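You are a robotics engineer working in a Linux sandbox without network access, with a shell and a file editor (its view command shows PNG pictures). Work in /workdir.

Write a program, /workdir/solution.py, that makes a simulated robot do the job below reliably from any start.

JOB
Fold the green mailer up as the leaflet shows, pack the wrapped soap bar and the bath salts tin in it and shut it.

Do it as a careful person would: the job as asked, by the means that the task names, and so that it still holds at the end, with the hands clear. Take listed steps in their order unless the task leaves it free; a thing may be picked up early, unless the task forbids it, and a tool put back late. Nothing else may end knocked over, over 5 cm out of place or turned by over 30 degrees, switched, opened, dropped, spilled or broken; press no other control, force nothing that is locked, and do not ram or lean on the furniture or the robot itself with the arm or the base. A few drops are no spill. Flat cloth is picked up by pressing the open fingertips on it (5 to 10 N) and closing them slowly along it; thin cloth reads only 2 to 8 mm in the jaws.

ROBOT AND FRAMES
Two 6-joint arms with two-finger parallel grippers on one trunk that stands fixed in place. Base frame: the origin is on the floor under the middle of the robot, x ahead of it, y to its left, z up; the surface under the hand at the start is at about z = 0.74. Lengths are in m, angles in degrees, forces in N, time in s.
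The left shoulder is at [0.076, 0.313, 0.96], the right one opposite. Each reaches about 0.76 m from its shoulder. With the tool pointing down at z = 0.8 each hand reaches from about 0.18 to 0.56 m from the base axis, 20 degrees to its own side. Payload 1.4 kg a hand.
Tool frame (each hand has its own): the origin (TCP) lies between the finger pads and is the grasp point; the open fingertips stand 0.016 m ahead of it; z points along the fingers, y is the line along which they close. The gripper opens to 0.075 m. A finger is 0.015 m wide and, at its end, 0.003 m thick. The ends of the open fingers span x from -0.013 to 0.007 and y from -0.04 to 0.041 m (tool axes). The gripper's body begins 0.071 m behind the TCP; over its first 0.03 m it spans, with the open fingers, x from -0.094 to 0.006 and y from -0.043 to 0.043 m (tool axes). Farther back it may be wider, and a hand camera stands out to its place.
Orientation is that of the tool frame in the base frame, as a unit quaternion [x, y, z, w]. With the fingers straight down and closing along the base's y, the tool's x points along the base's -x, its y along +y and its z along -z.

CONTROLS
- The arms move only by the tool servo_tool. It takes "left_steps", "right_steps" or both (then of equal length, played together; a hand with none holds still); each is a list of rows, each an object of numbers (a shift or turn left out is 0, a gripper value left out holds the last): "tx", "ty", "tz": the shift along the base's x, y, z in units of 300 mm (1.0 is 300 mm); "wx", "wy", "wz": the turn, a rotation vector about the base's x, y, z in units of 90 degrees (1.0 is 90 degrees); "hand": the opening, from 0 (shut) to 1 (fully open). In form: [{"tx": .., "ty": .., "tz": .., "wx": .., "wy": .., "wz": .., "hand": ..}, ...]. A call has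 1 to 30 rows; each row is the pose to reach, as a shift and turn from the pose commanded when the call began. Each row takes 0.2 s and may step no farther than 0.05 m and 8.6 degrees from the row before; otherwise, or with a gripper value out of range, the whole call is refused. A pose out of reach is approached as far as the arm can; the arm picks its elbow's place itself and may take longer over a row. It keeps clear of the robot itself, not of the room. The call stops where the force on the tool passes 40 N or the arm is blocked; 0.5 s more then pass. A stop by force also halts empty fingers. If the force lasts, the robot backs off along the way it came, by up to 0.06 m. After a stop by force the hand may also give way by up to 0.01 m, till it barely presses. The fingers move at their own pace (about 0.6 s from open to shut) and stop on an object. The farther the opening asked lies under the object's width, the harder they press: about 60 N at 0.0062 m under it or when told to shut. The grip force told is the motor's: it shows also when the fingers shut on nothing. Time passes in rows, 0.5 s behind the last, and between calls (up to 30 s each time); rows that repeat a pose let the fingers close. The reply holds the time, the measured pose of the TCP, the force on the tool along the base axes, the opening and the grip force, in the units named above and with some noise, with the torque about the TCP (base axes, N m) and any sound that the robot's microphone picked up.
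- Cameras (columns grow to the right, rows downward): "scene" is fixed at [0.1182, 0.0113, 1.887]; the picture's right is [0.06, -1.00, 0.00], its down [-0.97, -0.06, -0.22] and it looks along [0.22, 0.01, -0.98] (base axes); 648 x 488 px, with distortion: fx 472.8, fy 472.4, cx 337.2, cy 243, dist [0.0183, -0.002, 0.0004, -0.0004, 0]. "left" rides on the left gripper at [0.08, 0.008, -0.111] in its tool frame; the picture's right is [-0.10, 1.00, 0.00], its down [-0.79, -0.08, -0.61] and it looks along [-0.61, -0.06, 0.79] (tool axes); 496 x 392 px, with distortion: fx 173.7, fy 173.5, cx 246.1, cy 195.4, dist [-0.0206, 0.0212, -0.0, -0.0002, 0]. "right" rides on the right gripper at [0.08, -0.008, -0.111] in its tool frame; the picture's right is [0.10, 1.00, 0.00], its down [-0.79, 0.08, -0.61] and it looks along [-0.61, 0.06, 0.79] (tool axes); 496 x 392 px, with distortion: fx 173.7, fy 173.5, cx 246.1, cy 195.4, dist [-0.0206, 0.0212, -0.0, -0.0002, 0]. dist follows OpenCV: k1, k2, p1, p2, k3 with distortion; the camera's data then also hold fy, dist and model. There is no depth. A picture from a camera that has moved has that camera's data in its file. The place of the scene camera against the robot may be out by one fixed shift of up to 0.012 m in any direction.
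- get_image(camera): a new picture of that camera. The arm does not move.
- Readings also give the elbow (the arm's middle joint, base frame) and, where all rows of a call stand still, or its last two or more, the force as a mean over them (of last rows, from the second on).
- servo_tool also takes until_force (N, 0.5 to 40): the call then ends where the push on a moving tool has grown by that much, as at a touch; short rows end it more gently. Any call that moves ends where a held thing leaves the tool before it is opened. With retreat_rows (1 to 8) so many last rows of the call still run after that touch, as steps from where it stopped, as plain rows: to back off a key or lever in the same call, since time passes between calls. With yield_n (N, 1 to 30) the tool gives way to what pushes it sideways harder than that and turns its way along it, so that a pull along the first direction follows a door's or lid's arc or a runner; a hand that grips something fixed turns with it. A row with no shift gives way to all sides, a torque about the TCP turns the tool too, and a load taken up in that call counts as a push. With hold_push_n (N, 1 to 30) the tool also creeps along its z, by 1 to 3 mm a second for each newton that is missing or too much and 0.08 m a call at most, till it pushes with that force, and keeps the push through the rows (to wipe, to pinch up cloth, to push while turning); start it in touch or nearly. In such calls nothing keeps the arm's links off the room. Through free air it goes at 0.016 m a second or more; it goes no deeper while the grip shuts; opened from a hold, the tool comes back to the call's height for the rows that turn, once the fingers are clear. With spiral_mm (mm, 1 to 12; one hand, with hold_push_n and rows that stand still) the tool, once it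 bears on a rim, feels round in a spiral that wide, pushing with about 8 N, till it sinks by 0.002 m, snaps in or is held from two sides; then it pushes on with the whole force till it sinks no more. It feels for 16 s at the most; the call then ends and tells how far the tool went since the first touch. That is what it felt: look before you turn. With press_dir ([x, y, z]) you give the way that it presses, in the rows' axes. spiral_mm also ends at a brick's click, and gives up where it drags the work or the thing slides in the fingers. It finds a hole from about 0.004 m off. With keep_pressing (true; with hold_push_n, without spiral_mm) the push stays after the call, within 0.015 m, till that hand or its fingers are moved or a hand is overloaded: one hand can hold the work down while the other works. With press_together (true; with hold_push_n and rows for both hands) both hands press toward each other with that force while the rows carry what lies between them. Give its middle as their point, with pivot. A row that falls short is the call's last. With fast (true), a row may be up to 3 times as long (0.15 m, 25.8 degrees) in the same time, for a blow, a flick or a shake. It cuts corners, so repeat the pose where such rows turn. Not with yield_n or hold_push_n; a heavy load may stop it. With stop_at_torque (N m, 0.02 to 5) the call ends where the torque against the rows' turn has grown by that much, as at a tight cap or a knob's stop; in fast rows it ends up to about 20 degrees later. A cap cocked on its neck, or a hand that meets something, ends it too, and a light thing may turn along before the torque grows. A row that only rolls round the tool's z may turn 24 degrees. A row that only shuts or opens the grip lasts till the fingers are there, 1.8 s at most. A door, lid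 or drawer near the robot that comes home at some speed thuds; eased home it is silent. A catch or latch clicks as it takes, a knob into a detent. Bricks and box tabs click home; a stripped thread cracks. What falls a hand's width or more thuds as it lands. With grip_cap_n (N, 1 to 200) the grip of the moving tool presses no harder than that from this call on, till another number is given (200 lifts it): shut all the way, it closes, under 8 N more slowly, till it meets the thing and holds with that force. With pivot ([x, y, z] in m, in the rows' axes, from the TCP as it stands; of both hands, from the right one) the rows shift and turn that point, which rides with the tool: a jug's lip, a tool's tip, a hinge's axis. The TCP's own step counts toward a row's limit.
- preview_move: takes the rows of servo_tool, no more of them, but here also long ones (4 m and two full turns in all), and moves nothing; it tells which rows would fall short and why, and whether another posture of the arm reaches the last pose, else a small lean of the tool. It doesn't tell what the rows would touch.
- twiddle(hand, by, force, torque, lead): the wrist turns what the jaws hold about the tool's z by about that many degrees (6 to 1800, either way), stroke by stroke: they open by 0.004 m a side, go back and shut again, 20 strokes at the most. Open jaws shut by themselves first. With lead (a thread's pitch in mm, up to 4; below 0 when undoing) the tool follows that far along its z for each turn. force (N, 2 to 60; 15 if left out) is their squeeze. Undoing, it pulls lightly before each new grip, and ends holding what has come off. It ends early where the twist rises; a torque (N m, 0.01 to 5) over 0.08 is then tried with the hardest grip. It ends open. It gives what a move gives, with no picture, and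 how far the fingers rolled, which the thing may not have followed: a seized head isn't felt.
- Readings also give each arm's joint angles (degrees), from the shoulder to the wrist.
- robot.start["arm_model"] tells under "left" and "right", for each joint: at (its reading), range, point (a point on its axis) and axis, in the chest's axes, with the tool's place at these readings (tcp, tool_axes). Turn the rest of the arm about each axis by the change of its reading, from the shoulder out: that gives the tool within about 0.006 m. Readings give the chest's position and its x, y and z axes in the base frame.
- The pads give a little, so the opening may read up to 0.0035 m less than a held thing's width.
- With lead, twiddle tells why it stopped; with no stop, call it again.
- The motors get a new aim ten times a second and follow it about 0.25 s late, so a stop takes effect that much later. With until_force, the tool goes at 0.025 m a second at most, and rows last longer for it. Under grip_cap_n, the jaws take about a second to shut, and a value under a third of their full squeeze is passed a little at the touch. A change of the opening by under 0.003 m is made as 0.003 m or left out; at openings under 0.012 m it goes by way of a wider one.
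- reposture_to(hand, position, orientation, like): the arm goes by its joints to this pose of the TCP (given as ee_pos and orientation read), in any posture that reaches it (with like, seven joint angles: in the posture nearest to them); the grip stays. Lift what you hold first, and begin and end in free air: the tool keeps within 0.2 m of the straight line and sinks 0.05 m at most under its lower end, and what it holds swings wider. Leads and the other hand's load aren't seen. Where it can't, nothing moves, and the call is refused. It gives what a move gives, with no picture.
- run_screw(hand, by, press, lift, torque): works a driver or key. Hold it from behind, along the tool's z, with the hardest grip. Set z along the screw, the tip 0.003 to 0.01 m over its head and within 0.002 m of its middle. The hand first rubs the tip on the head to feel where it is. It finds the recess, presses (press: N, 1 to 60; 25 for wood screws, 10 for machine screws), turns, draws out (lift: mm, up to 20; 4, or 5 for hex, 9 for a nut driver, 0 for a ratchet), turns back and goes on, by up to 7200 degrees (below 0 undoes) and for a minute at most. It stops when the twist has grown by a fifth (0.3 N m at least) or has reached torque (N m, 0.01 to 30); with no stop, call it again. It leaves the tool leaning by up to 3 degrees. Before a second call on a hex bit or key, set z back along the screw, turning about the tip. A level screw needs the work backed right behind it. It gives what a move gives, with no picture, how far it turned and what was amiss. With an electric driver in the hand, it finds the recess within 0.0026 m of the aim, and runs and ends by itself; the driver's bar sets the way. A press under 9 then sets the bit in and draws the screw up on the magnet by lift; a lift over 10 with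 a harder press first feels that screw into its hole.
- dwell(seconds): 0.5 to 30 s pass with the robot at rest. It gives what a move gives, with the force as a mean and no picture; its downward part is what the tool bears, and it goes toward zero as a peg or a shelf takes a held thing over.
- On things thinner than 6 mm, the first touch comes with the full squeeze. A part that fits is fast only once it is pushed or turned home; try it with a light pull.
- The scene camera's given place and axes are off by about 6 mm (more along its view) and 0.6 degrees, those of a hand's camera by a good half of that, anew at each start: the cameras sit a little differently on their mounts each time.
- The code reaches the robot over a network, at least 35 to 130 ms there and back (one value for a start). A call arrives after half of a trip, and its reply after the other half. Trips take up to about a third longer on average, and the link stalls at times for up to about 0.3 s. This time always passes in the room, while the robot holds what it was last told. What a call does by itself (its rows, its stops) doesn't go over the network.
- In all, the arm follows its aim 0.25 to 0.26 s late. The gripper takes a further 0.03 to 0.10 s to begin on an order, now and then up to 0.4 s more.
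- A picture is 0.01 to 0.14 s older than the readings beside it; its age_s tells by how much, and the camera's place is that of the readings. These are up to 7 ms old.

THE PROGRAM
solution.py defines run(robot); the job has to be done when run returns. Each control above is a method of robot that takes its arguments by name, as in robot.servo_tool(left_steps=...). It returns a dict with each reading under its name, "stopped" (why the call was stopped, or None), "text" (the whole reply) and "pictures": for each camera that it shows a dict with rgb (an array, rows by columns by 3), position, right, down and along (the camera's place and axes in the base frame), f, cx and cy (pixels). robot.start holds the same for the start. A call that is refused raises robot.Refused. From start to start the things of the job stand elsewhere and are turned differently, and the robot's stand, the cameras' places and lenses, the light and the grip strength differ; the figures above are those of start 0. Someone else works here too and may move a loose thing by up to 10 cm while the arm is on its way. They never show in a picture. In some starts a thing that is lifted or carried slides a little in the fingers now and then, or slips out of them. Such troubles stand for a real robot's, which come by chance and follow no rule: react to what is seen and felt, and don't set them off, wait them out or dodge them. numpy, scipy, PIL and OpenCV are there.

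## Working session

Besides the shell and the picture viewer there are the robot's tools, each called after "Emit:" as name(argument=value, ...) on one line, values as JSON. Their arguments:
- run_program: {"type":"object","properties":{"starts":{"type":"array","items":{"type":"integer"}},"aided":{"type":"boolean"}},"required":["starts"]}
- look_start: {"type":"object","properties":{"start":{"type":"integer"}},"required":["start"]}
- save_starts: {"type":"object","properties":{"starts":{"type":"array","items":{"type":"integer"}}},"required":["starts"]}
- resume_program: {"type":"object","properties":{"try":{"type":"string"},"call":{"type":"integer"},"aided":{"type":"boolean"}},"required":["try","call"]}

Start 0 reads:
clock: 0.0
left_ee_pos: [0.2431, 0.4863, 1.0072]
left_orientation: [-0.005, 1.0, 0.004, -0.003]
left_ft_force: [0.4, 0.4, 0.2]
left_torque: [0.02, 0.01, 0.03]
left_width: 0.075
left_gripper_force: 0.0
left_joint angles: [-39.1, 4.9, 0.0, 93.4, 81.6, 90.6, -38.5]
left_elbow: [0.093, 0.3272, 1.223]
right_ee_pos: [0.267, -0.059, 0.9946]
right_orientation: [-0.006, 1.0, -0.004, 0.004]
right_ft_force: [-0.3, -0.1, 0.1]
right_torque: [0.0, -0.05, -0.02]
right_width: 0.075
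right_gripper_force: 0.0
right_joint angles: [44.2, 16.9, 0.0, 81.7, 81.3, 90.7, 43.5]
right_elbow: [0.129, -0.233, 1.213]
chest position: [-0.0, -0.0, 0.9598]
chest axes: [[1.0, -0.0002, 0.0], [0.0002, 1.0, 0.0], [0.0, 0.0, 1.0]]
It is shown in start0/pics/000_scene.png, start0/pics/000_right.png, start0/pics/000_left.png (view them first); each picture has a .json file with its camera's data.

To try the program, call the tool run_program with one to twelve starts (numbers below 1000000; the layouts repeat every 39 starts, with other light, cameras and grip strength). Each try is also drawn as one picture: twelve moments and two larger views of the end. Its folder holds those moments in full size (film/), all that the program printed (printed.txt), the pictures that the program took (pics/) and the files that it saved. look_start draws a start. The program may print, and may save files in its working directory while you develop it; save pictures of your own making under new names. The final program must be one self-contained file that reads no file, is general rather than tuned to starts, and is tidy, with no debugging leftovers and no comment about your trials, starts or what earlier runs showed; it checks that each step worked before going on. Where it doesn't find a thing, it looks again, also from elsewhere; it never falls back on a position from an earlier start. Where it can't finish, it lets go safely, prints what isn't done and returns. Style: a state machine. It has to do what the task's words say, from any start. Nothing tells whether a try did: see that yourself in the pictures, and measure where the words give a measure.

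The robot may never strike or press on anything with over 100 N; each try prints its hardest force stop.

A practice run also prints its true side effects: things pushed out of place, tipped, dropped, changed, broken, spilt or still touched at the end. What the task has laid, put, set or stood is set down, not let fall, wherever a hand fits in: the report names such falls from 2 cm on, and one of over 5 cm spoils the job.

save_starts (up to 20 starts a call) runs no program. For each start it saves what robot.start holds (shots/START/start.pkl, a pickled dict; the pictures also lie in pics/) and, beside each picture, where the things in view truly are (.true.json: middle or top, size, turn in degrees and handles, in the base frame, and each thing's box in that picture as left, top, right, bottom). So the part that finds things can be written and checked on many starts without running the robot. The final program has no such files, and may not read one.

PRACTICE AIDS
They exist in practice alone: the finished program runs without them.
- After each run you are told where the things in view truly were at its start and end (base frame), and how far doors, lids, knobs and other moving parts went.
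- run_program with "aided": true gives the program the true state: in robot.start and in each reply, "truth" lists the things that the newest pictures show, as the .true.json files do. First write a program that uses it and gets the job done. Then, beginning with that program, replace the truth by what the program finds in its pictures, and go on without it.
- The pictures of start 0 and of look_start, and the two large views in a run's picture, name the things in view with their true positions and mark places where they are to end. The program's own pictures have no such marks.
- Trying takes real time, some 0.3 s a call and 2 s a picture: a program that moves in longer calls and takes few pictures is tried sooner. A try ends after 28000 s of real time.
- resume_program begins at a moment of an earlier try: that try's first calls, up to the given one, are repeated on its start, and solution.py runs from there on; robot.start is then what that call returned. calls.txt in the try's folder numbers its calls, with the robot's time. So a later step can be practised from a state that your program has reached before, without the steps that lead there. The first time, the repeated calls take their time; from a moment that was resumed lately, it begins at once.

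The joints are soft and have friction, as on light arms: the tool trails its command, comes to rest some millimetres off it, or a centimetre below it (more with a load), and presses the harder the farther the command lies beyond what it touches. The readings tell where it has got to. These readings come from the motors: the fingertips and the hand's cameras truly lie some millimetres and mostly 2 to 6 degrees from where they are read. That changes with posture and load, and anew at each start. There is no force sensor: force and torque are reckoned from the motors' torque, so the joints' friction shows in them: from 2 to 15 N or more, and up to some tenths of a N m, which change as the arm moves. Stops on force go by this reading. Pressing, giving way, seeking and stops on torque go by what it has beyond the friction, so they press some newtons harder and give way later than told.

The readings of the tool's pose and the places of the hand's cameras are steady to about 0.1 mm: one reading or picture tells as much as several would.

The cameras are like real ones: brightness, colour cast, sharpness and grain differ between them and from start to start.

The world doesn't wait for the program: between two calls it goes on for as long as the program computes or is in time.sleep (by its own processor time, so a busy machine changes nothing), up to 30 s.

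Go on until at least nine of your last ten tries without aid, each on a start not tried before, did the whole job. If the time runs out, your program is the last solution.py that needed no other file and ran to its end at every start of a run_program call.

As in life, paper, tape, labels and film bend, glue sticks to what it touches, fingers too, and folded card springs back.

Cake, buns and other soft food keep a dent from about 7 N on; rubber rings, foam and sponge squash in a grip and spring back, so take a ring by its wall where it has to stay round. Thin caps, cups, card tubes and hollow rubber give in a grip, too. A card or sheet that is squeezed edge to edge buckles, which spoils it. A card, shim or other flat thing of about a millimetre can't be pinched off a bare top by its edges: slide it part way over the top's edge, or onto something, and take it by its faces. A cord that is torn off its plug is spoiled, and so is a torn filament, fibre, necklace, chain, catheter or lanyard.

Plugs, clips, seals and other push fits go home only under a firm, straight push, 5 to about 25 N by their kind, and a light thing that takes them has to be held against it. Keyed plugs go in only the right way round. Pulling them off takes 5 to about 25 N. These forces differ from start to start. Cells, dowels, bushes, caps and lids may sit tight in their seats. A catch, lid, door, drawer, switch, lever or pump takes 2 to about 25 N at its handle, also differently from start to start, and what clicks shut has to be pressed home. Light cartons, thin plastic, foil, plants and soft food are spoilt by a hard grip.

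```bash
cd /workdir; ls -laR . | head -50; cat start0/pics/*.json; python3 -c "import cv2, scipy, numpy; print(cv2.__version__, scipy.__version__, numpy.__version__)"; nproc; free -g
```

```text
.:
total 16
drwxr-xr-x  4 agent agent 4096 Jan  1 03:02 .
drwxr-xr-x 22 root  root  4096 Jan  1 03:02 ..
drwxr-xr-x  2 agent agent 4096 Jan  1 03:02 pics
drwxr-xr-x  3 agent agent 4096 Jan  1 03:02 start0

./pics:
total 8
drwxr-xr-x 2 agent agent 4096 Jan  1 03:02 .
drwxr-xr-x 4 agent agent 4096 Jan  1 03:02 ..

./start0:
total 12
drwxr-xr-x 3 agent agent 4096 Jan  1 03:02 .
drwxr-xr-x 4 agent agent 4096 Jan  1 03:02 ..
drwxr-xr-x 2 agent agent 4096 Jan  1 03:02 pics

./start0/pics:
total 1032
drwxr-xr-x 2 agent agent   4096 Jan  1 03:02 .
drwxr-xr-x 3 agent agent   4096 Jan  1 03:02 ..
-rw-r--r-- 1 agent agent    276 Jan  1  1970 000_left.json
-rw-r--r-- 1 agent agent 254791 Jan  1  1970 000_left.png
-rw-r--r-- 1 agent agent    274 Jan  1  1970 000_right.json
-rw-r--r-- 1 agent agent 292042 Jan  1  1970 000_right.png
-rw-r--r-- 1 agent agent    274 Jan  1  1970 000_scene.json
-rw-r--r-- 1 agent agent 480946 Jan  1  1970 000_scene.png
{"position": [0.1635, 0.4919, 1.1177], "right": [0.0869, 0.9962, 0.0083], "down": [0.7913, -0.0741, 0.6069], "along": [0.6052, -0.0462, -0.7947], "f": 173.7, "cx": 246.1, "cy": 195.4, "fy": 173.5, "dist": [-0.0206, 0.0212, -0.0, -0.0002, 0], "model": "radial", "age_s": 0.106}{"position": [0.1848, -0.0661, 1.1042], "right": [-0.1084, 0.994, -0.0082], "down": [0.781, 0.0903, 0.6179], "along": [0.615, 0.0606, -0.7862], "f": 173.7, "cx": 246.1, "cy": 195.4, "fy": 173.5, "dist": [-0.0206, 0.0212, -0.0, -0.0002, 0], "model": "radial", "age_s": 0.093}{"position": [0.1182, 0.0113, 1.887], "right": [0.0648, -0.9979, 0.0], "down": [-0.9743, -0.0632, -0.2161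], "along": [0.2156, 0.014, -0.9764], "f": 472.8, "cx": 337.2, "cy": 243.0, "fy": 472.4, "dist": [0.0183, -0.002, 0.0004, -0.0004, 0], "model": "radial", "age_s": 0.113}4.12.0 1.16.1 2.3.5
2
               total        used        free      shared  buff/cache   available
Mem:               3           0           3           0           0           3
Swap:              0           0           0
```

View /workdir/start0/pics/000_scene.png

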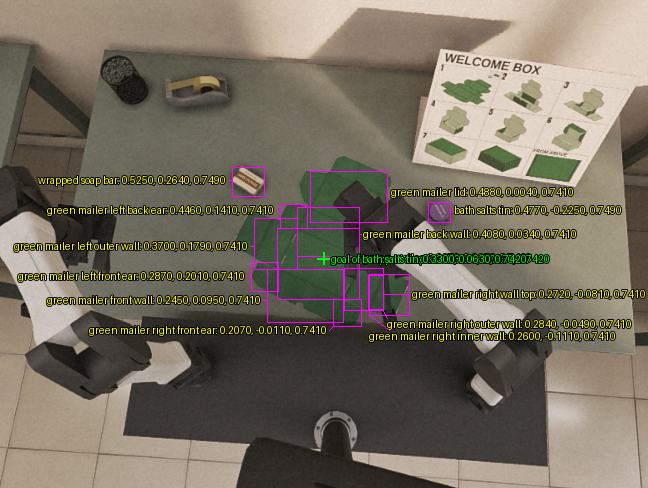

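View /workdir/start0/pics/000_right.png

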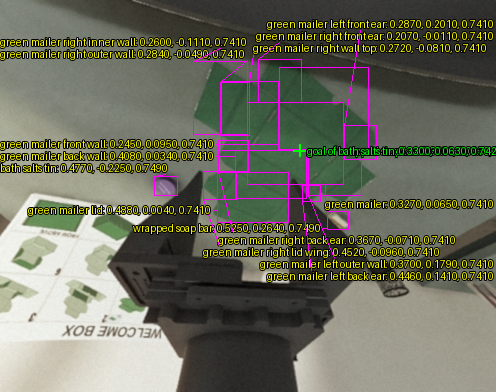

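View /workdir/start0/pics/000_left.png

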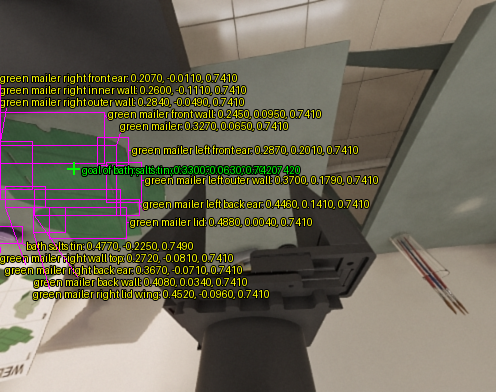

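Emit:
save_starts(starts=[0,1,2,3,4,5,6,7,8,9,10,11,12,13,14,15,16,17,18,19])

```text
shots/0: start.pkl, pics/000_scene.true.json, pics/000_right.true.json, pics/000_left.true.json
shots/1: start.pkl, pics/000_scene.true.json, pics/000_right.true.json, pics/000_left.true.json
shots/2: start.pkl, pics/000_scene.true.json, pics/000_right.true.json, pics/000_left.true.json
shots/3: start.pkl, pics/000_scene.true.json, pics/000_right.true.json, pics/000_left.true.json
shots/4: start.pkl, pics/000_scene.true.json, pics/000_right.true.json, pics/000_left.true.json
shots/5: start.pkl, pics/000_scene.true.json, pics/000_right.true.json, pics/000_left.true.json
shots/6: start.pkl, pics/000_scene.true.json, pics/000_right.true.json, pics/000_left.true.json
shots/7: start.pkl, pics/000_scene.true.json, pics/000_right.true.json, pics/000_left.true.json
shots/8: start.pkl, pics/000_scene.true.json, pics/000_right.true.json, pics/000_left.true.json
shots/9: start.pkl, pics/000_scene.true.json, pics/000_right.true.json, pics/000_left.true.json
shots/10: start.pkl, pics/000_scene.true.json, pics/000_right.true.json, pics/000_left.true.json
shots/11: start.pkl, pics/000_scene.true.json, pics/000_right.true.json, pics/000_left.true.json
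shots/12: start.pkl, pics/000_scene.true.json, pics/000_right.true.json, pics/000_left.true.json
shots/13: start.pkl, pics/000_scene.true.json, pics/000_right.true.json, pics/000_left.true.json
shots/14: start.pkl, pics/000_scene.true.json, pics/000_right.true.json, pics/000_left.true.json
shots/15: start.pkl, pics/000_scene.true.json, pics/000_right.true.json, pics/000_left.true.json
shots/16: start.pkl, pics/000_scene.true.json, pics/000_right.true.json, pics/000_left.true.json
shots/17: start.pkl, pics/000_scene.true.json, pics/000_right.true.json, pics/000_left.true.json
shots/18: start.pkl, pics/000_scene.true.json, pics/000_right.true.json, pics/000_left.true.json
shots/19: start.pkl, pics/000_scene.true.json, pics/000_right.true.json, pics/000_left.true.json
```

```bash
cd /workdir; ls -R shots/0; cat shots/0/pics/000_scene.true.json; echo; python3 -c "
import pickle
d=pickle.load(open('shots/0/start.pkl','rb'))
for k,v in d.items():
    if k=='pictures':
        for c,p in v.items(): print(c,{kk:(vv if kk!='rgb' else vv.shape) for kk,vv in p.items()})
    else: print(k,v)
"
```

```text
shots/0:
pics
start.pkl

shots/0/pics:
000_left.json
000_left.png
000_left.true.json
000_right.json
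000_right.png
000_right.true.json
000_scene.json
000_scene.png
000_scene.true.json
{"time_s": 0.0, "things": [{"name": "green mailer", "centre": [0.327, 0.065, 0.741], "size": [0.181, 0.112, 0.002], "yaw": -111.0, "tilt": 0, "foot_top_z": [0.74, 0.742], "box": [277, 228, 359, 299]}, {"name": "wrapped soap bar", "centre": [0.525, 0.264, 0.749], "size": [0.07, 0.046, 0.018], "yaw": 61.0, "tilt": 0, "foot_top_z": [0.74, 0.758], "box": [232, 167, 264, 196]}, {"name": "green mailer inside", "top": [0.33, 0.063, 0.742], "size": [0.142, 0.086], "yaw": -111.0}, {"name": "bath salts tin", "centre": [0.477, -0.225, 0.749], "size": [0.051, 0.051, 0.018], "yaw": -148.0, "tilt": 0, "foot_top_z": [0.74, 0.758], "box": [428, 202, 450, 222]}, {"name": "green mailer right outer wall", "centre": [0.284, -0.049, 0.741], "moves": "turns", "axis": [-0.94, 0.35, 0.0], "pivot": [0.295, -0.02, 0.741], "now": -0.0, "shut_open": [90.0, 0.0], "box": [344, 268, 383, 310]}, {"name": "green mailer right wall top", "centre": [0.272, -0.081, 0.741], "moves": "turns", "axis": [-0.94, 0.35, 0.0], "pivot": [0.273, -0.078, 0.741], "now": 0.0, "shut_open": [90.0, 0.0], "box": [368, 275, 383, 309]}, {"name": "green mailer right inner wall", "centre": [0.26, -0.111, 0.741], "handles": [[0.252, -0.133, 0.741]], "moves": "turns", "axis": [-0.94, 0.35, 0.0], "pivot": [0.271, -0.083, 0.741], "now": 0.0, "shut_open": [90.0, 0.0], "box": [369, 274, 409, 315]}, {"name": "green mailer right front ear", "centre": [0.207, -0.011, 0.741], "handles": [[0.204, -0.03, 0.741]], "moves": "turns", "axis": [-0.94, 0.35, 0.0], "pivot": [0.213, 0.013, 0.741], "now": -0.0, "shut_open": [90.0, 0.0], "box": [333, 299, 361, 326]}, {"name": "green mailer right back ear", "centre": [0.367, -0.071, 0.741], "handles": [[0.356, -0.088, 0.741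]], "moves": "turns", "axis": [-0.94, 0.35, 0.0], "pivot": [0.377, -0.049, 0.741], "now": 0.0, "shut_open": [90.0, 0.0]}, {"name": "green mailer front wall", "centre": [0.245, 0.095, 0.741], "moves": "turns", "axis": [0.35, 0.94, 0.0], "pivot": [0.274, 0.085, 0.741], "now": 0.0, "shut_open": [90.0, 0.0], "box": [267, 269, 343, 322]}, {"name": "green mailer back wall", "centre": [0.408, 0.034, 0.741], "moves": "turns", "axis": [-0.35, -0.94, 0.0], "pivot": [0.379, 0.045, 0.741], "now": -0.0, "shut_open": [90.0, 0.0], "box": [297, 207, 359, 256]}, {"name": "green mailer right lid wing", "centre": [0.452, -0.096, 0.741], "handles": [[0.455, -0.121, 0.741]], "moves": "turns", "axis": [-0.94, 0.35, 0.0], "pivot": [0.458, -0.073, 0.741], "now": 0.0, "shut_open": [90.0, 0.0]}, {"name": "green mailer lid", "centre": [0.488, 0.004, 0.741], "moves": "turns", "axis": [-0.35, -0.94, 0.0], "pivot": [0.437, 0.023, 0.741], "now": -0.0, "shut_open": [90.0, 0.0], "box": [310, 171, 387, 222]}, {"name": "green mailer left outer wall", "centre": [0.37, 0.179, 0.741], "moves": "turns", "axis": [0.94, -0.35, 0.0], "pivot": [0.359, 0.15, 0.741], "now": -0.0, "shut_open": [90.0, 0.0], "box": [254, 218, 297, 269]}, {"name": "green mailer left front ear", "centre": [0.287, 0.201, 0.741], "handles": [[0.297, 0.217, 0.741]], "moves": "turns", "axis": [0.94, -0.35, 0.0], "pivot": [0.276, 0.178, 0.741], "now": -0.0, "shut_open": [90.0, 0.0], "box": [251, 262, 278, 291]}, {"name": "green mailer left back ear", "centre": [0.446, 0.141, 0.741], "handles": [[0.449, 0.16, 0.741]], "moves": "turns", "axis": [0.94, -0.35, 0.0], "pivot": [0.44, 0.117, 0.741], "now": 0.0, "shut_open": [90.0, 0.0], "box": [280, 204, 307, 228]}]}
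stopped None
text clock: 0.0
left_ee_pos: [0.2431, 0.4863, 1.0072]
left_orientation: [-0.005, 1.0, 0.004, -0.003]
left_ft_force: [0.4, 0.4, 0.2]
left_torque: [0.02, 0.01, 0.03]
left_width: 0.075
left_gripper_force: 0.0
left_joint angles: [-39.1, 4.9, 0.0, 93.4, 81.6, 90.6, -38.5]
left_elbow: [0.093, 0.3272, 1.223]
right_ee_pos: [0.267, -0.059, 0.9946]
right_orientation: [-0.006, 1.0, -0.004, 0.004]
right_ft_force: [-0.3, -0.1, 0.1]
right_torque: [0.0, -0.05, -0.02]
right_width: 0.075
right_gripper_force: 0.0
right_joint angles: [44.2, 16.9, 0.0, 81.7, 81.3, 90.7, 43.5]
right_elbow: [0.129, -0.233, 1.213]
chest position: [-0.0, -0.0, 0.9598]
chest axes: [[1.0, -0.0002, 0.0], [0.0002, 1.0, 0.0], [0.0, 0.0, 1.0]]
clock 0.0
left_ee_pos [0.2431, 0.4863, 1.0072]
left_orientation [-0.005, 1.0, 0.004, -0.003]
left_ft_force [0.4, 0.4, 0.2]
left_torque [0.02, 0.01, 0.03]
left_width 0.075
left_gripper_force 0.0
left_joint angles [-39.1, 4.9, 0.0, 93.4, 81.6, 90.6, -38.5]
left_elbow [0.093, 0.3272, 1.223]
right_ee_pos [0.267, -0.059, 0.9946]
right_orientation [-0.006, 1.0, -0.004, 0.004]
right_ft_force [-0.3, -0.1, 0.1]
right_torque [0.0, -0.05, -0.02]
right_width 0.075
right_gripper_force 0.0
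right_joint angles [44.2, 16.9, 0.0, 81.7, 81.3, 90.7, 43.5]
right_elbow [0.129, -0.233, 1.213]
chest position [-0.0, -0.0, 0.9598]
chest axes [[1.0, -0.0002, 0.0], [0.0002, 1.0, 0.0], [0.0, 0.0, 1.0]]
scene {'position': array([0.1182, 0.0113, 1.887 ]), 'right': array([ 0.0648, -0.9979,  0.    ]), 'down': array([-0.9743, -0.0632, -0.2161]), 'along': array([ 0.2156,  0.014 , -0.9764]), 'f': 472.8, 'cx': 337.2, 'cy': 243.0, 'fy': 472.4, 'dist': array([ 0.0183, -0.002 ,  0.0004, -0.0004,  0.    ]), 'model': 'radial', 'age_s': 0.113, 'rgb': (488, 648, 3)}
right {'position': array([ 0.1848, -0.0661,  1.1042]), 'right': array([-0.1084,  0.994 , -0.0082]), 'down': array([0.781 , 0.0903, 0.6179]), 'along': array([ 0.615 ,  0.0606, -0.7862]), 'f': 173.7, 'cx': 246.1, 'cy': 195.4, 'fy': 173.5, 'dist': array([-0.0206,  0.0212, -0.    , -0.0002,  0.    ]), 'model': 'radial', 'age_s': 0.093, 'rgb': (392, 496, 3)}
left {'position': array([0.1635, 0.4919, 1.1177]), 'right': array([0.0869, 0.9962, 0.0083]), 'down': array([ 0.7913, -0.0741,  0.6069]), 'along': array([ 0.6052, -0.0462, -0.7947]), 'f': 173.7, 'cx': 246.1, 'cy': 195.4, 'fy': 173.5, 'dist': array([-0.0206,  0.0212, -0.    , -0.0002,  0.    ]), 'model': 'radial', 'age_s': 0.106, 'rgb': (392, 496, 3)}
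arm_model {'left': {'at': [-39.11, 4.89, 0.0, 93.39, 81.63, 90.58, -38.49], 'range': [[-148.0, 173.0], [-88.0, 118.0], [0.0, 0.0], [2.0, 175.0], [-88.0, 88.0], [2.0, 178.0], [-118.0, 118.0]], 'point': [[0.06, 0.3, -0.0409], [0.0755, 0.3126, 0.0], [0.0755, 0.3126, 0.0], [0.093, 0.3268, 0.263], [0.2878, 0.4852, 0.2872], [0.3185, 0.5102, 0.2132], [0.2877, 0.4856, 0.1779]], 'axis': [[0.0, 0.0, -1.0], [-0.6308, 0.7759, 0.0], [0.0, 0.0, 0.0], [-0.6308, 0.7759, 0.0], [-0.6308, 0.7759, 0.0], [0.7759, 0.6308, 0.0016], [0.0051, -0.0088, 0.9999]], 'slides': [False, False, False, False, False, False, False], 'tcp': [0.243, 0.4863, 0.0471], 'tool_axes': [[-0.9999, -0.0109, 0.005], [-0.0109, 0.9999, 0.0089], [-0.0051, 0.0088, -0.9999]]}, 'right': {'at': [44.21, 16.9, 0.0, 81.71, 81.32, 90.68, 43.54], 'range': [[-148.0, 173.0], [-88.0, 118.0], [0.0, 0.0], [2.0, 175.0], [-88.0, 88.0], [2.0, 178.0], [-118.0, 118.0]], 'point': [[0.06, -0.3, -0.0409], [0.0743, -0.286, 0.0], [0.0743, -0.286, 0.0], [0.1293, -0.2325, 0.2526], [0.3094, -0.0574, 0.2752], [0.3378, -0.0298, 0.2013], [0.3098, -0.0576, 0.1659]], 'axis': [[0.0, 0.0, 1.0], [-0.6973, 0.7168, 0.0], [0.0, 0.0, 0.0], [-0.6973, 0.7168, 0.0], [-0.6973, 0.7168, 0.0], [-0.7168, -0.6973, -0.0012], [0.0091, -0.0076, -0.9999]], 'slides': [False, False, False, False, False, False, False], 'tcp': [0.267, -0.0591, 0.0345], 'tool_axes': [[-0.9999, -0.0117, -0.009], [-0.0116, 0.9999, -0.0077], [0.0091, -0.0076, -0.9999]]}}
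```

Emit:
save_starts(starts=[20,21,22,23,24,25,26,27,28,29,30,31,32,33,34,35,36,37,38])

```text
shots/20: start.pkl, pics/000_scene.true.json, pics/000_right.true.json, pics/000_left.true.json
shots/21: start.pkl, pics/000_scene.true.json, pics/000_right.true.json, pics/000_left.true.json
shots/22: start.pkl, pics/000_scene.true.json, pics/000_right.true.json, pics/000_left.true.json
shots/23: start.pkl, pics/000_scene.true.json, pics/000_right.true.json, pics/000_left.true.json
shots/24: start.pkl, pics/000_scene.true.json, pics/000_right.true.json, pics/000_left.true.json
shots/25: start.pkl, pics/000_scene.true.json, pics/000_right.true.json, pics/000_left.true.json
shots/26: start.pkl, pics/000_scene.true.json, pics/000_right.true.json, pics/000_left.true.json
shots/27: start.pkl, pics/000_scene.true.json, pics/000_right.true.json, pics/000_left.true.json
shots/28: start.pkl, pics/000_scene.true.json, pics/000_right.true.json, pics/000_left.true.json
shots/29: start.pkl, pics/000_scene.true.json, pics/000_right.true.json, pics/000_left.true.json
shots/30: start.pkl, pics/000_scene.true.json, pics/000_right.true.json, pics/000_left.true.json
shots/31: start.pkl, pics/000_scene.true.json, pics/000_right.true.json, pics/000_left.true.json
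shots/32: start.pkl, pics/000_scene.true.json, pics/000_right.true.json, pics/000_left.true.json
shots/33: start.pkl, pics/000_scene.true.json, pics/000_right.true.json, pics/000_left.true.json
shots/34: start.pkl, pics/000_scene.true.json, pics/000_right.true.json, pics/000_left.true.json
shots/35: start.pkl, pics/000_scene.true.json, pics/000_right.true.json, pics/000_left.true.json
shots/36: start.pkl, pics/000_scene.true.json, pics/000_right.true.json, pics/000_left.true.json
shots/37: start.pkl, pics/000_scene.true.json, pics/000_right.true.json, pics/000_left.true.json
shots/38: start.pkl, pics/000_scene.true.json, pics/000_right.true.json, pics/000_left.true.json
```

```bash
cd /workdir; mkdir -p tmp; python3 -c "
import pickle,cv2,numpy as np
ims=[]
for s in range(39):
    d=pickle.load(open(f'shots/{s}/start.pkl','rb'))
    im=d['pictures']['scene']['rgb'][:,:,::-1].copy()
    cv2.putText(im,str(s),(10,40),0,1.2,(0,0,255),2)
    ims.append(im)
for k in range(0,39,9):
    g=ims[k:k+9]
    while len(g)<9: g.append(np.zeros_like(ims[0]))
    cv2.imwrite(f'tmp/sheet{k//9}.png',np.vstack([np.hstack(g[i*3:i*3+3]) for i in range(3)]))
d=pickle.load(open(f'shots/0/start.pkl','rb'))
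im=d['pictures']['scene']['rgb'][:,:,::-1]
cv2.imwrite('tmp/leaf.png',cv2.resize(im[30:200,400:648],None,fx=5,fy=5,interpolation=cv2.INTER_CUBIC))
"
```

```text
(no output)
```

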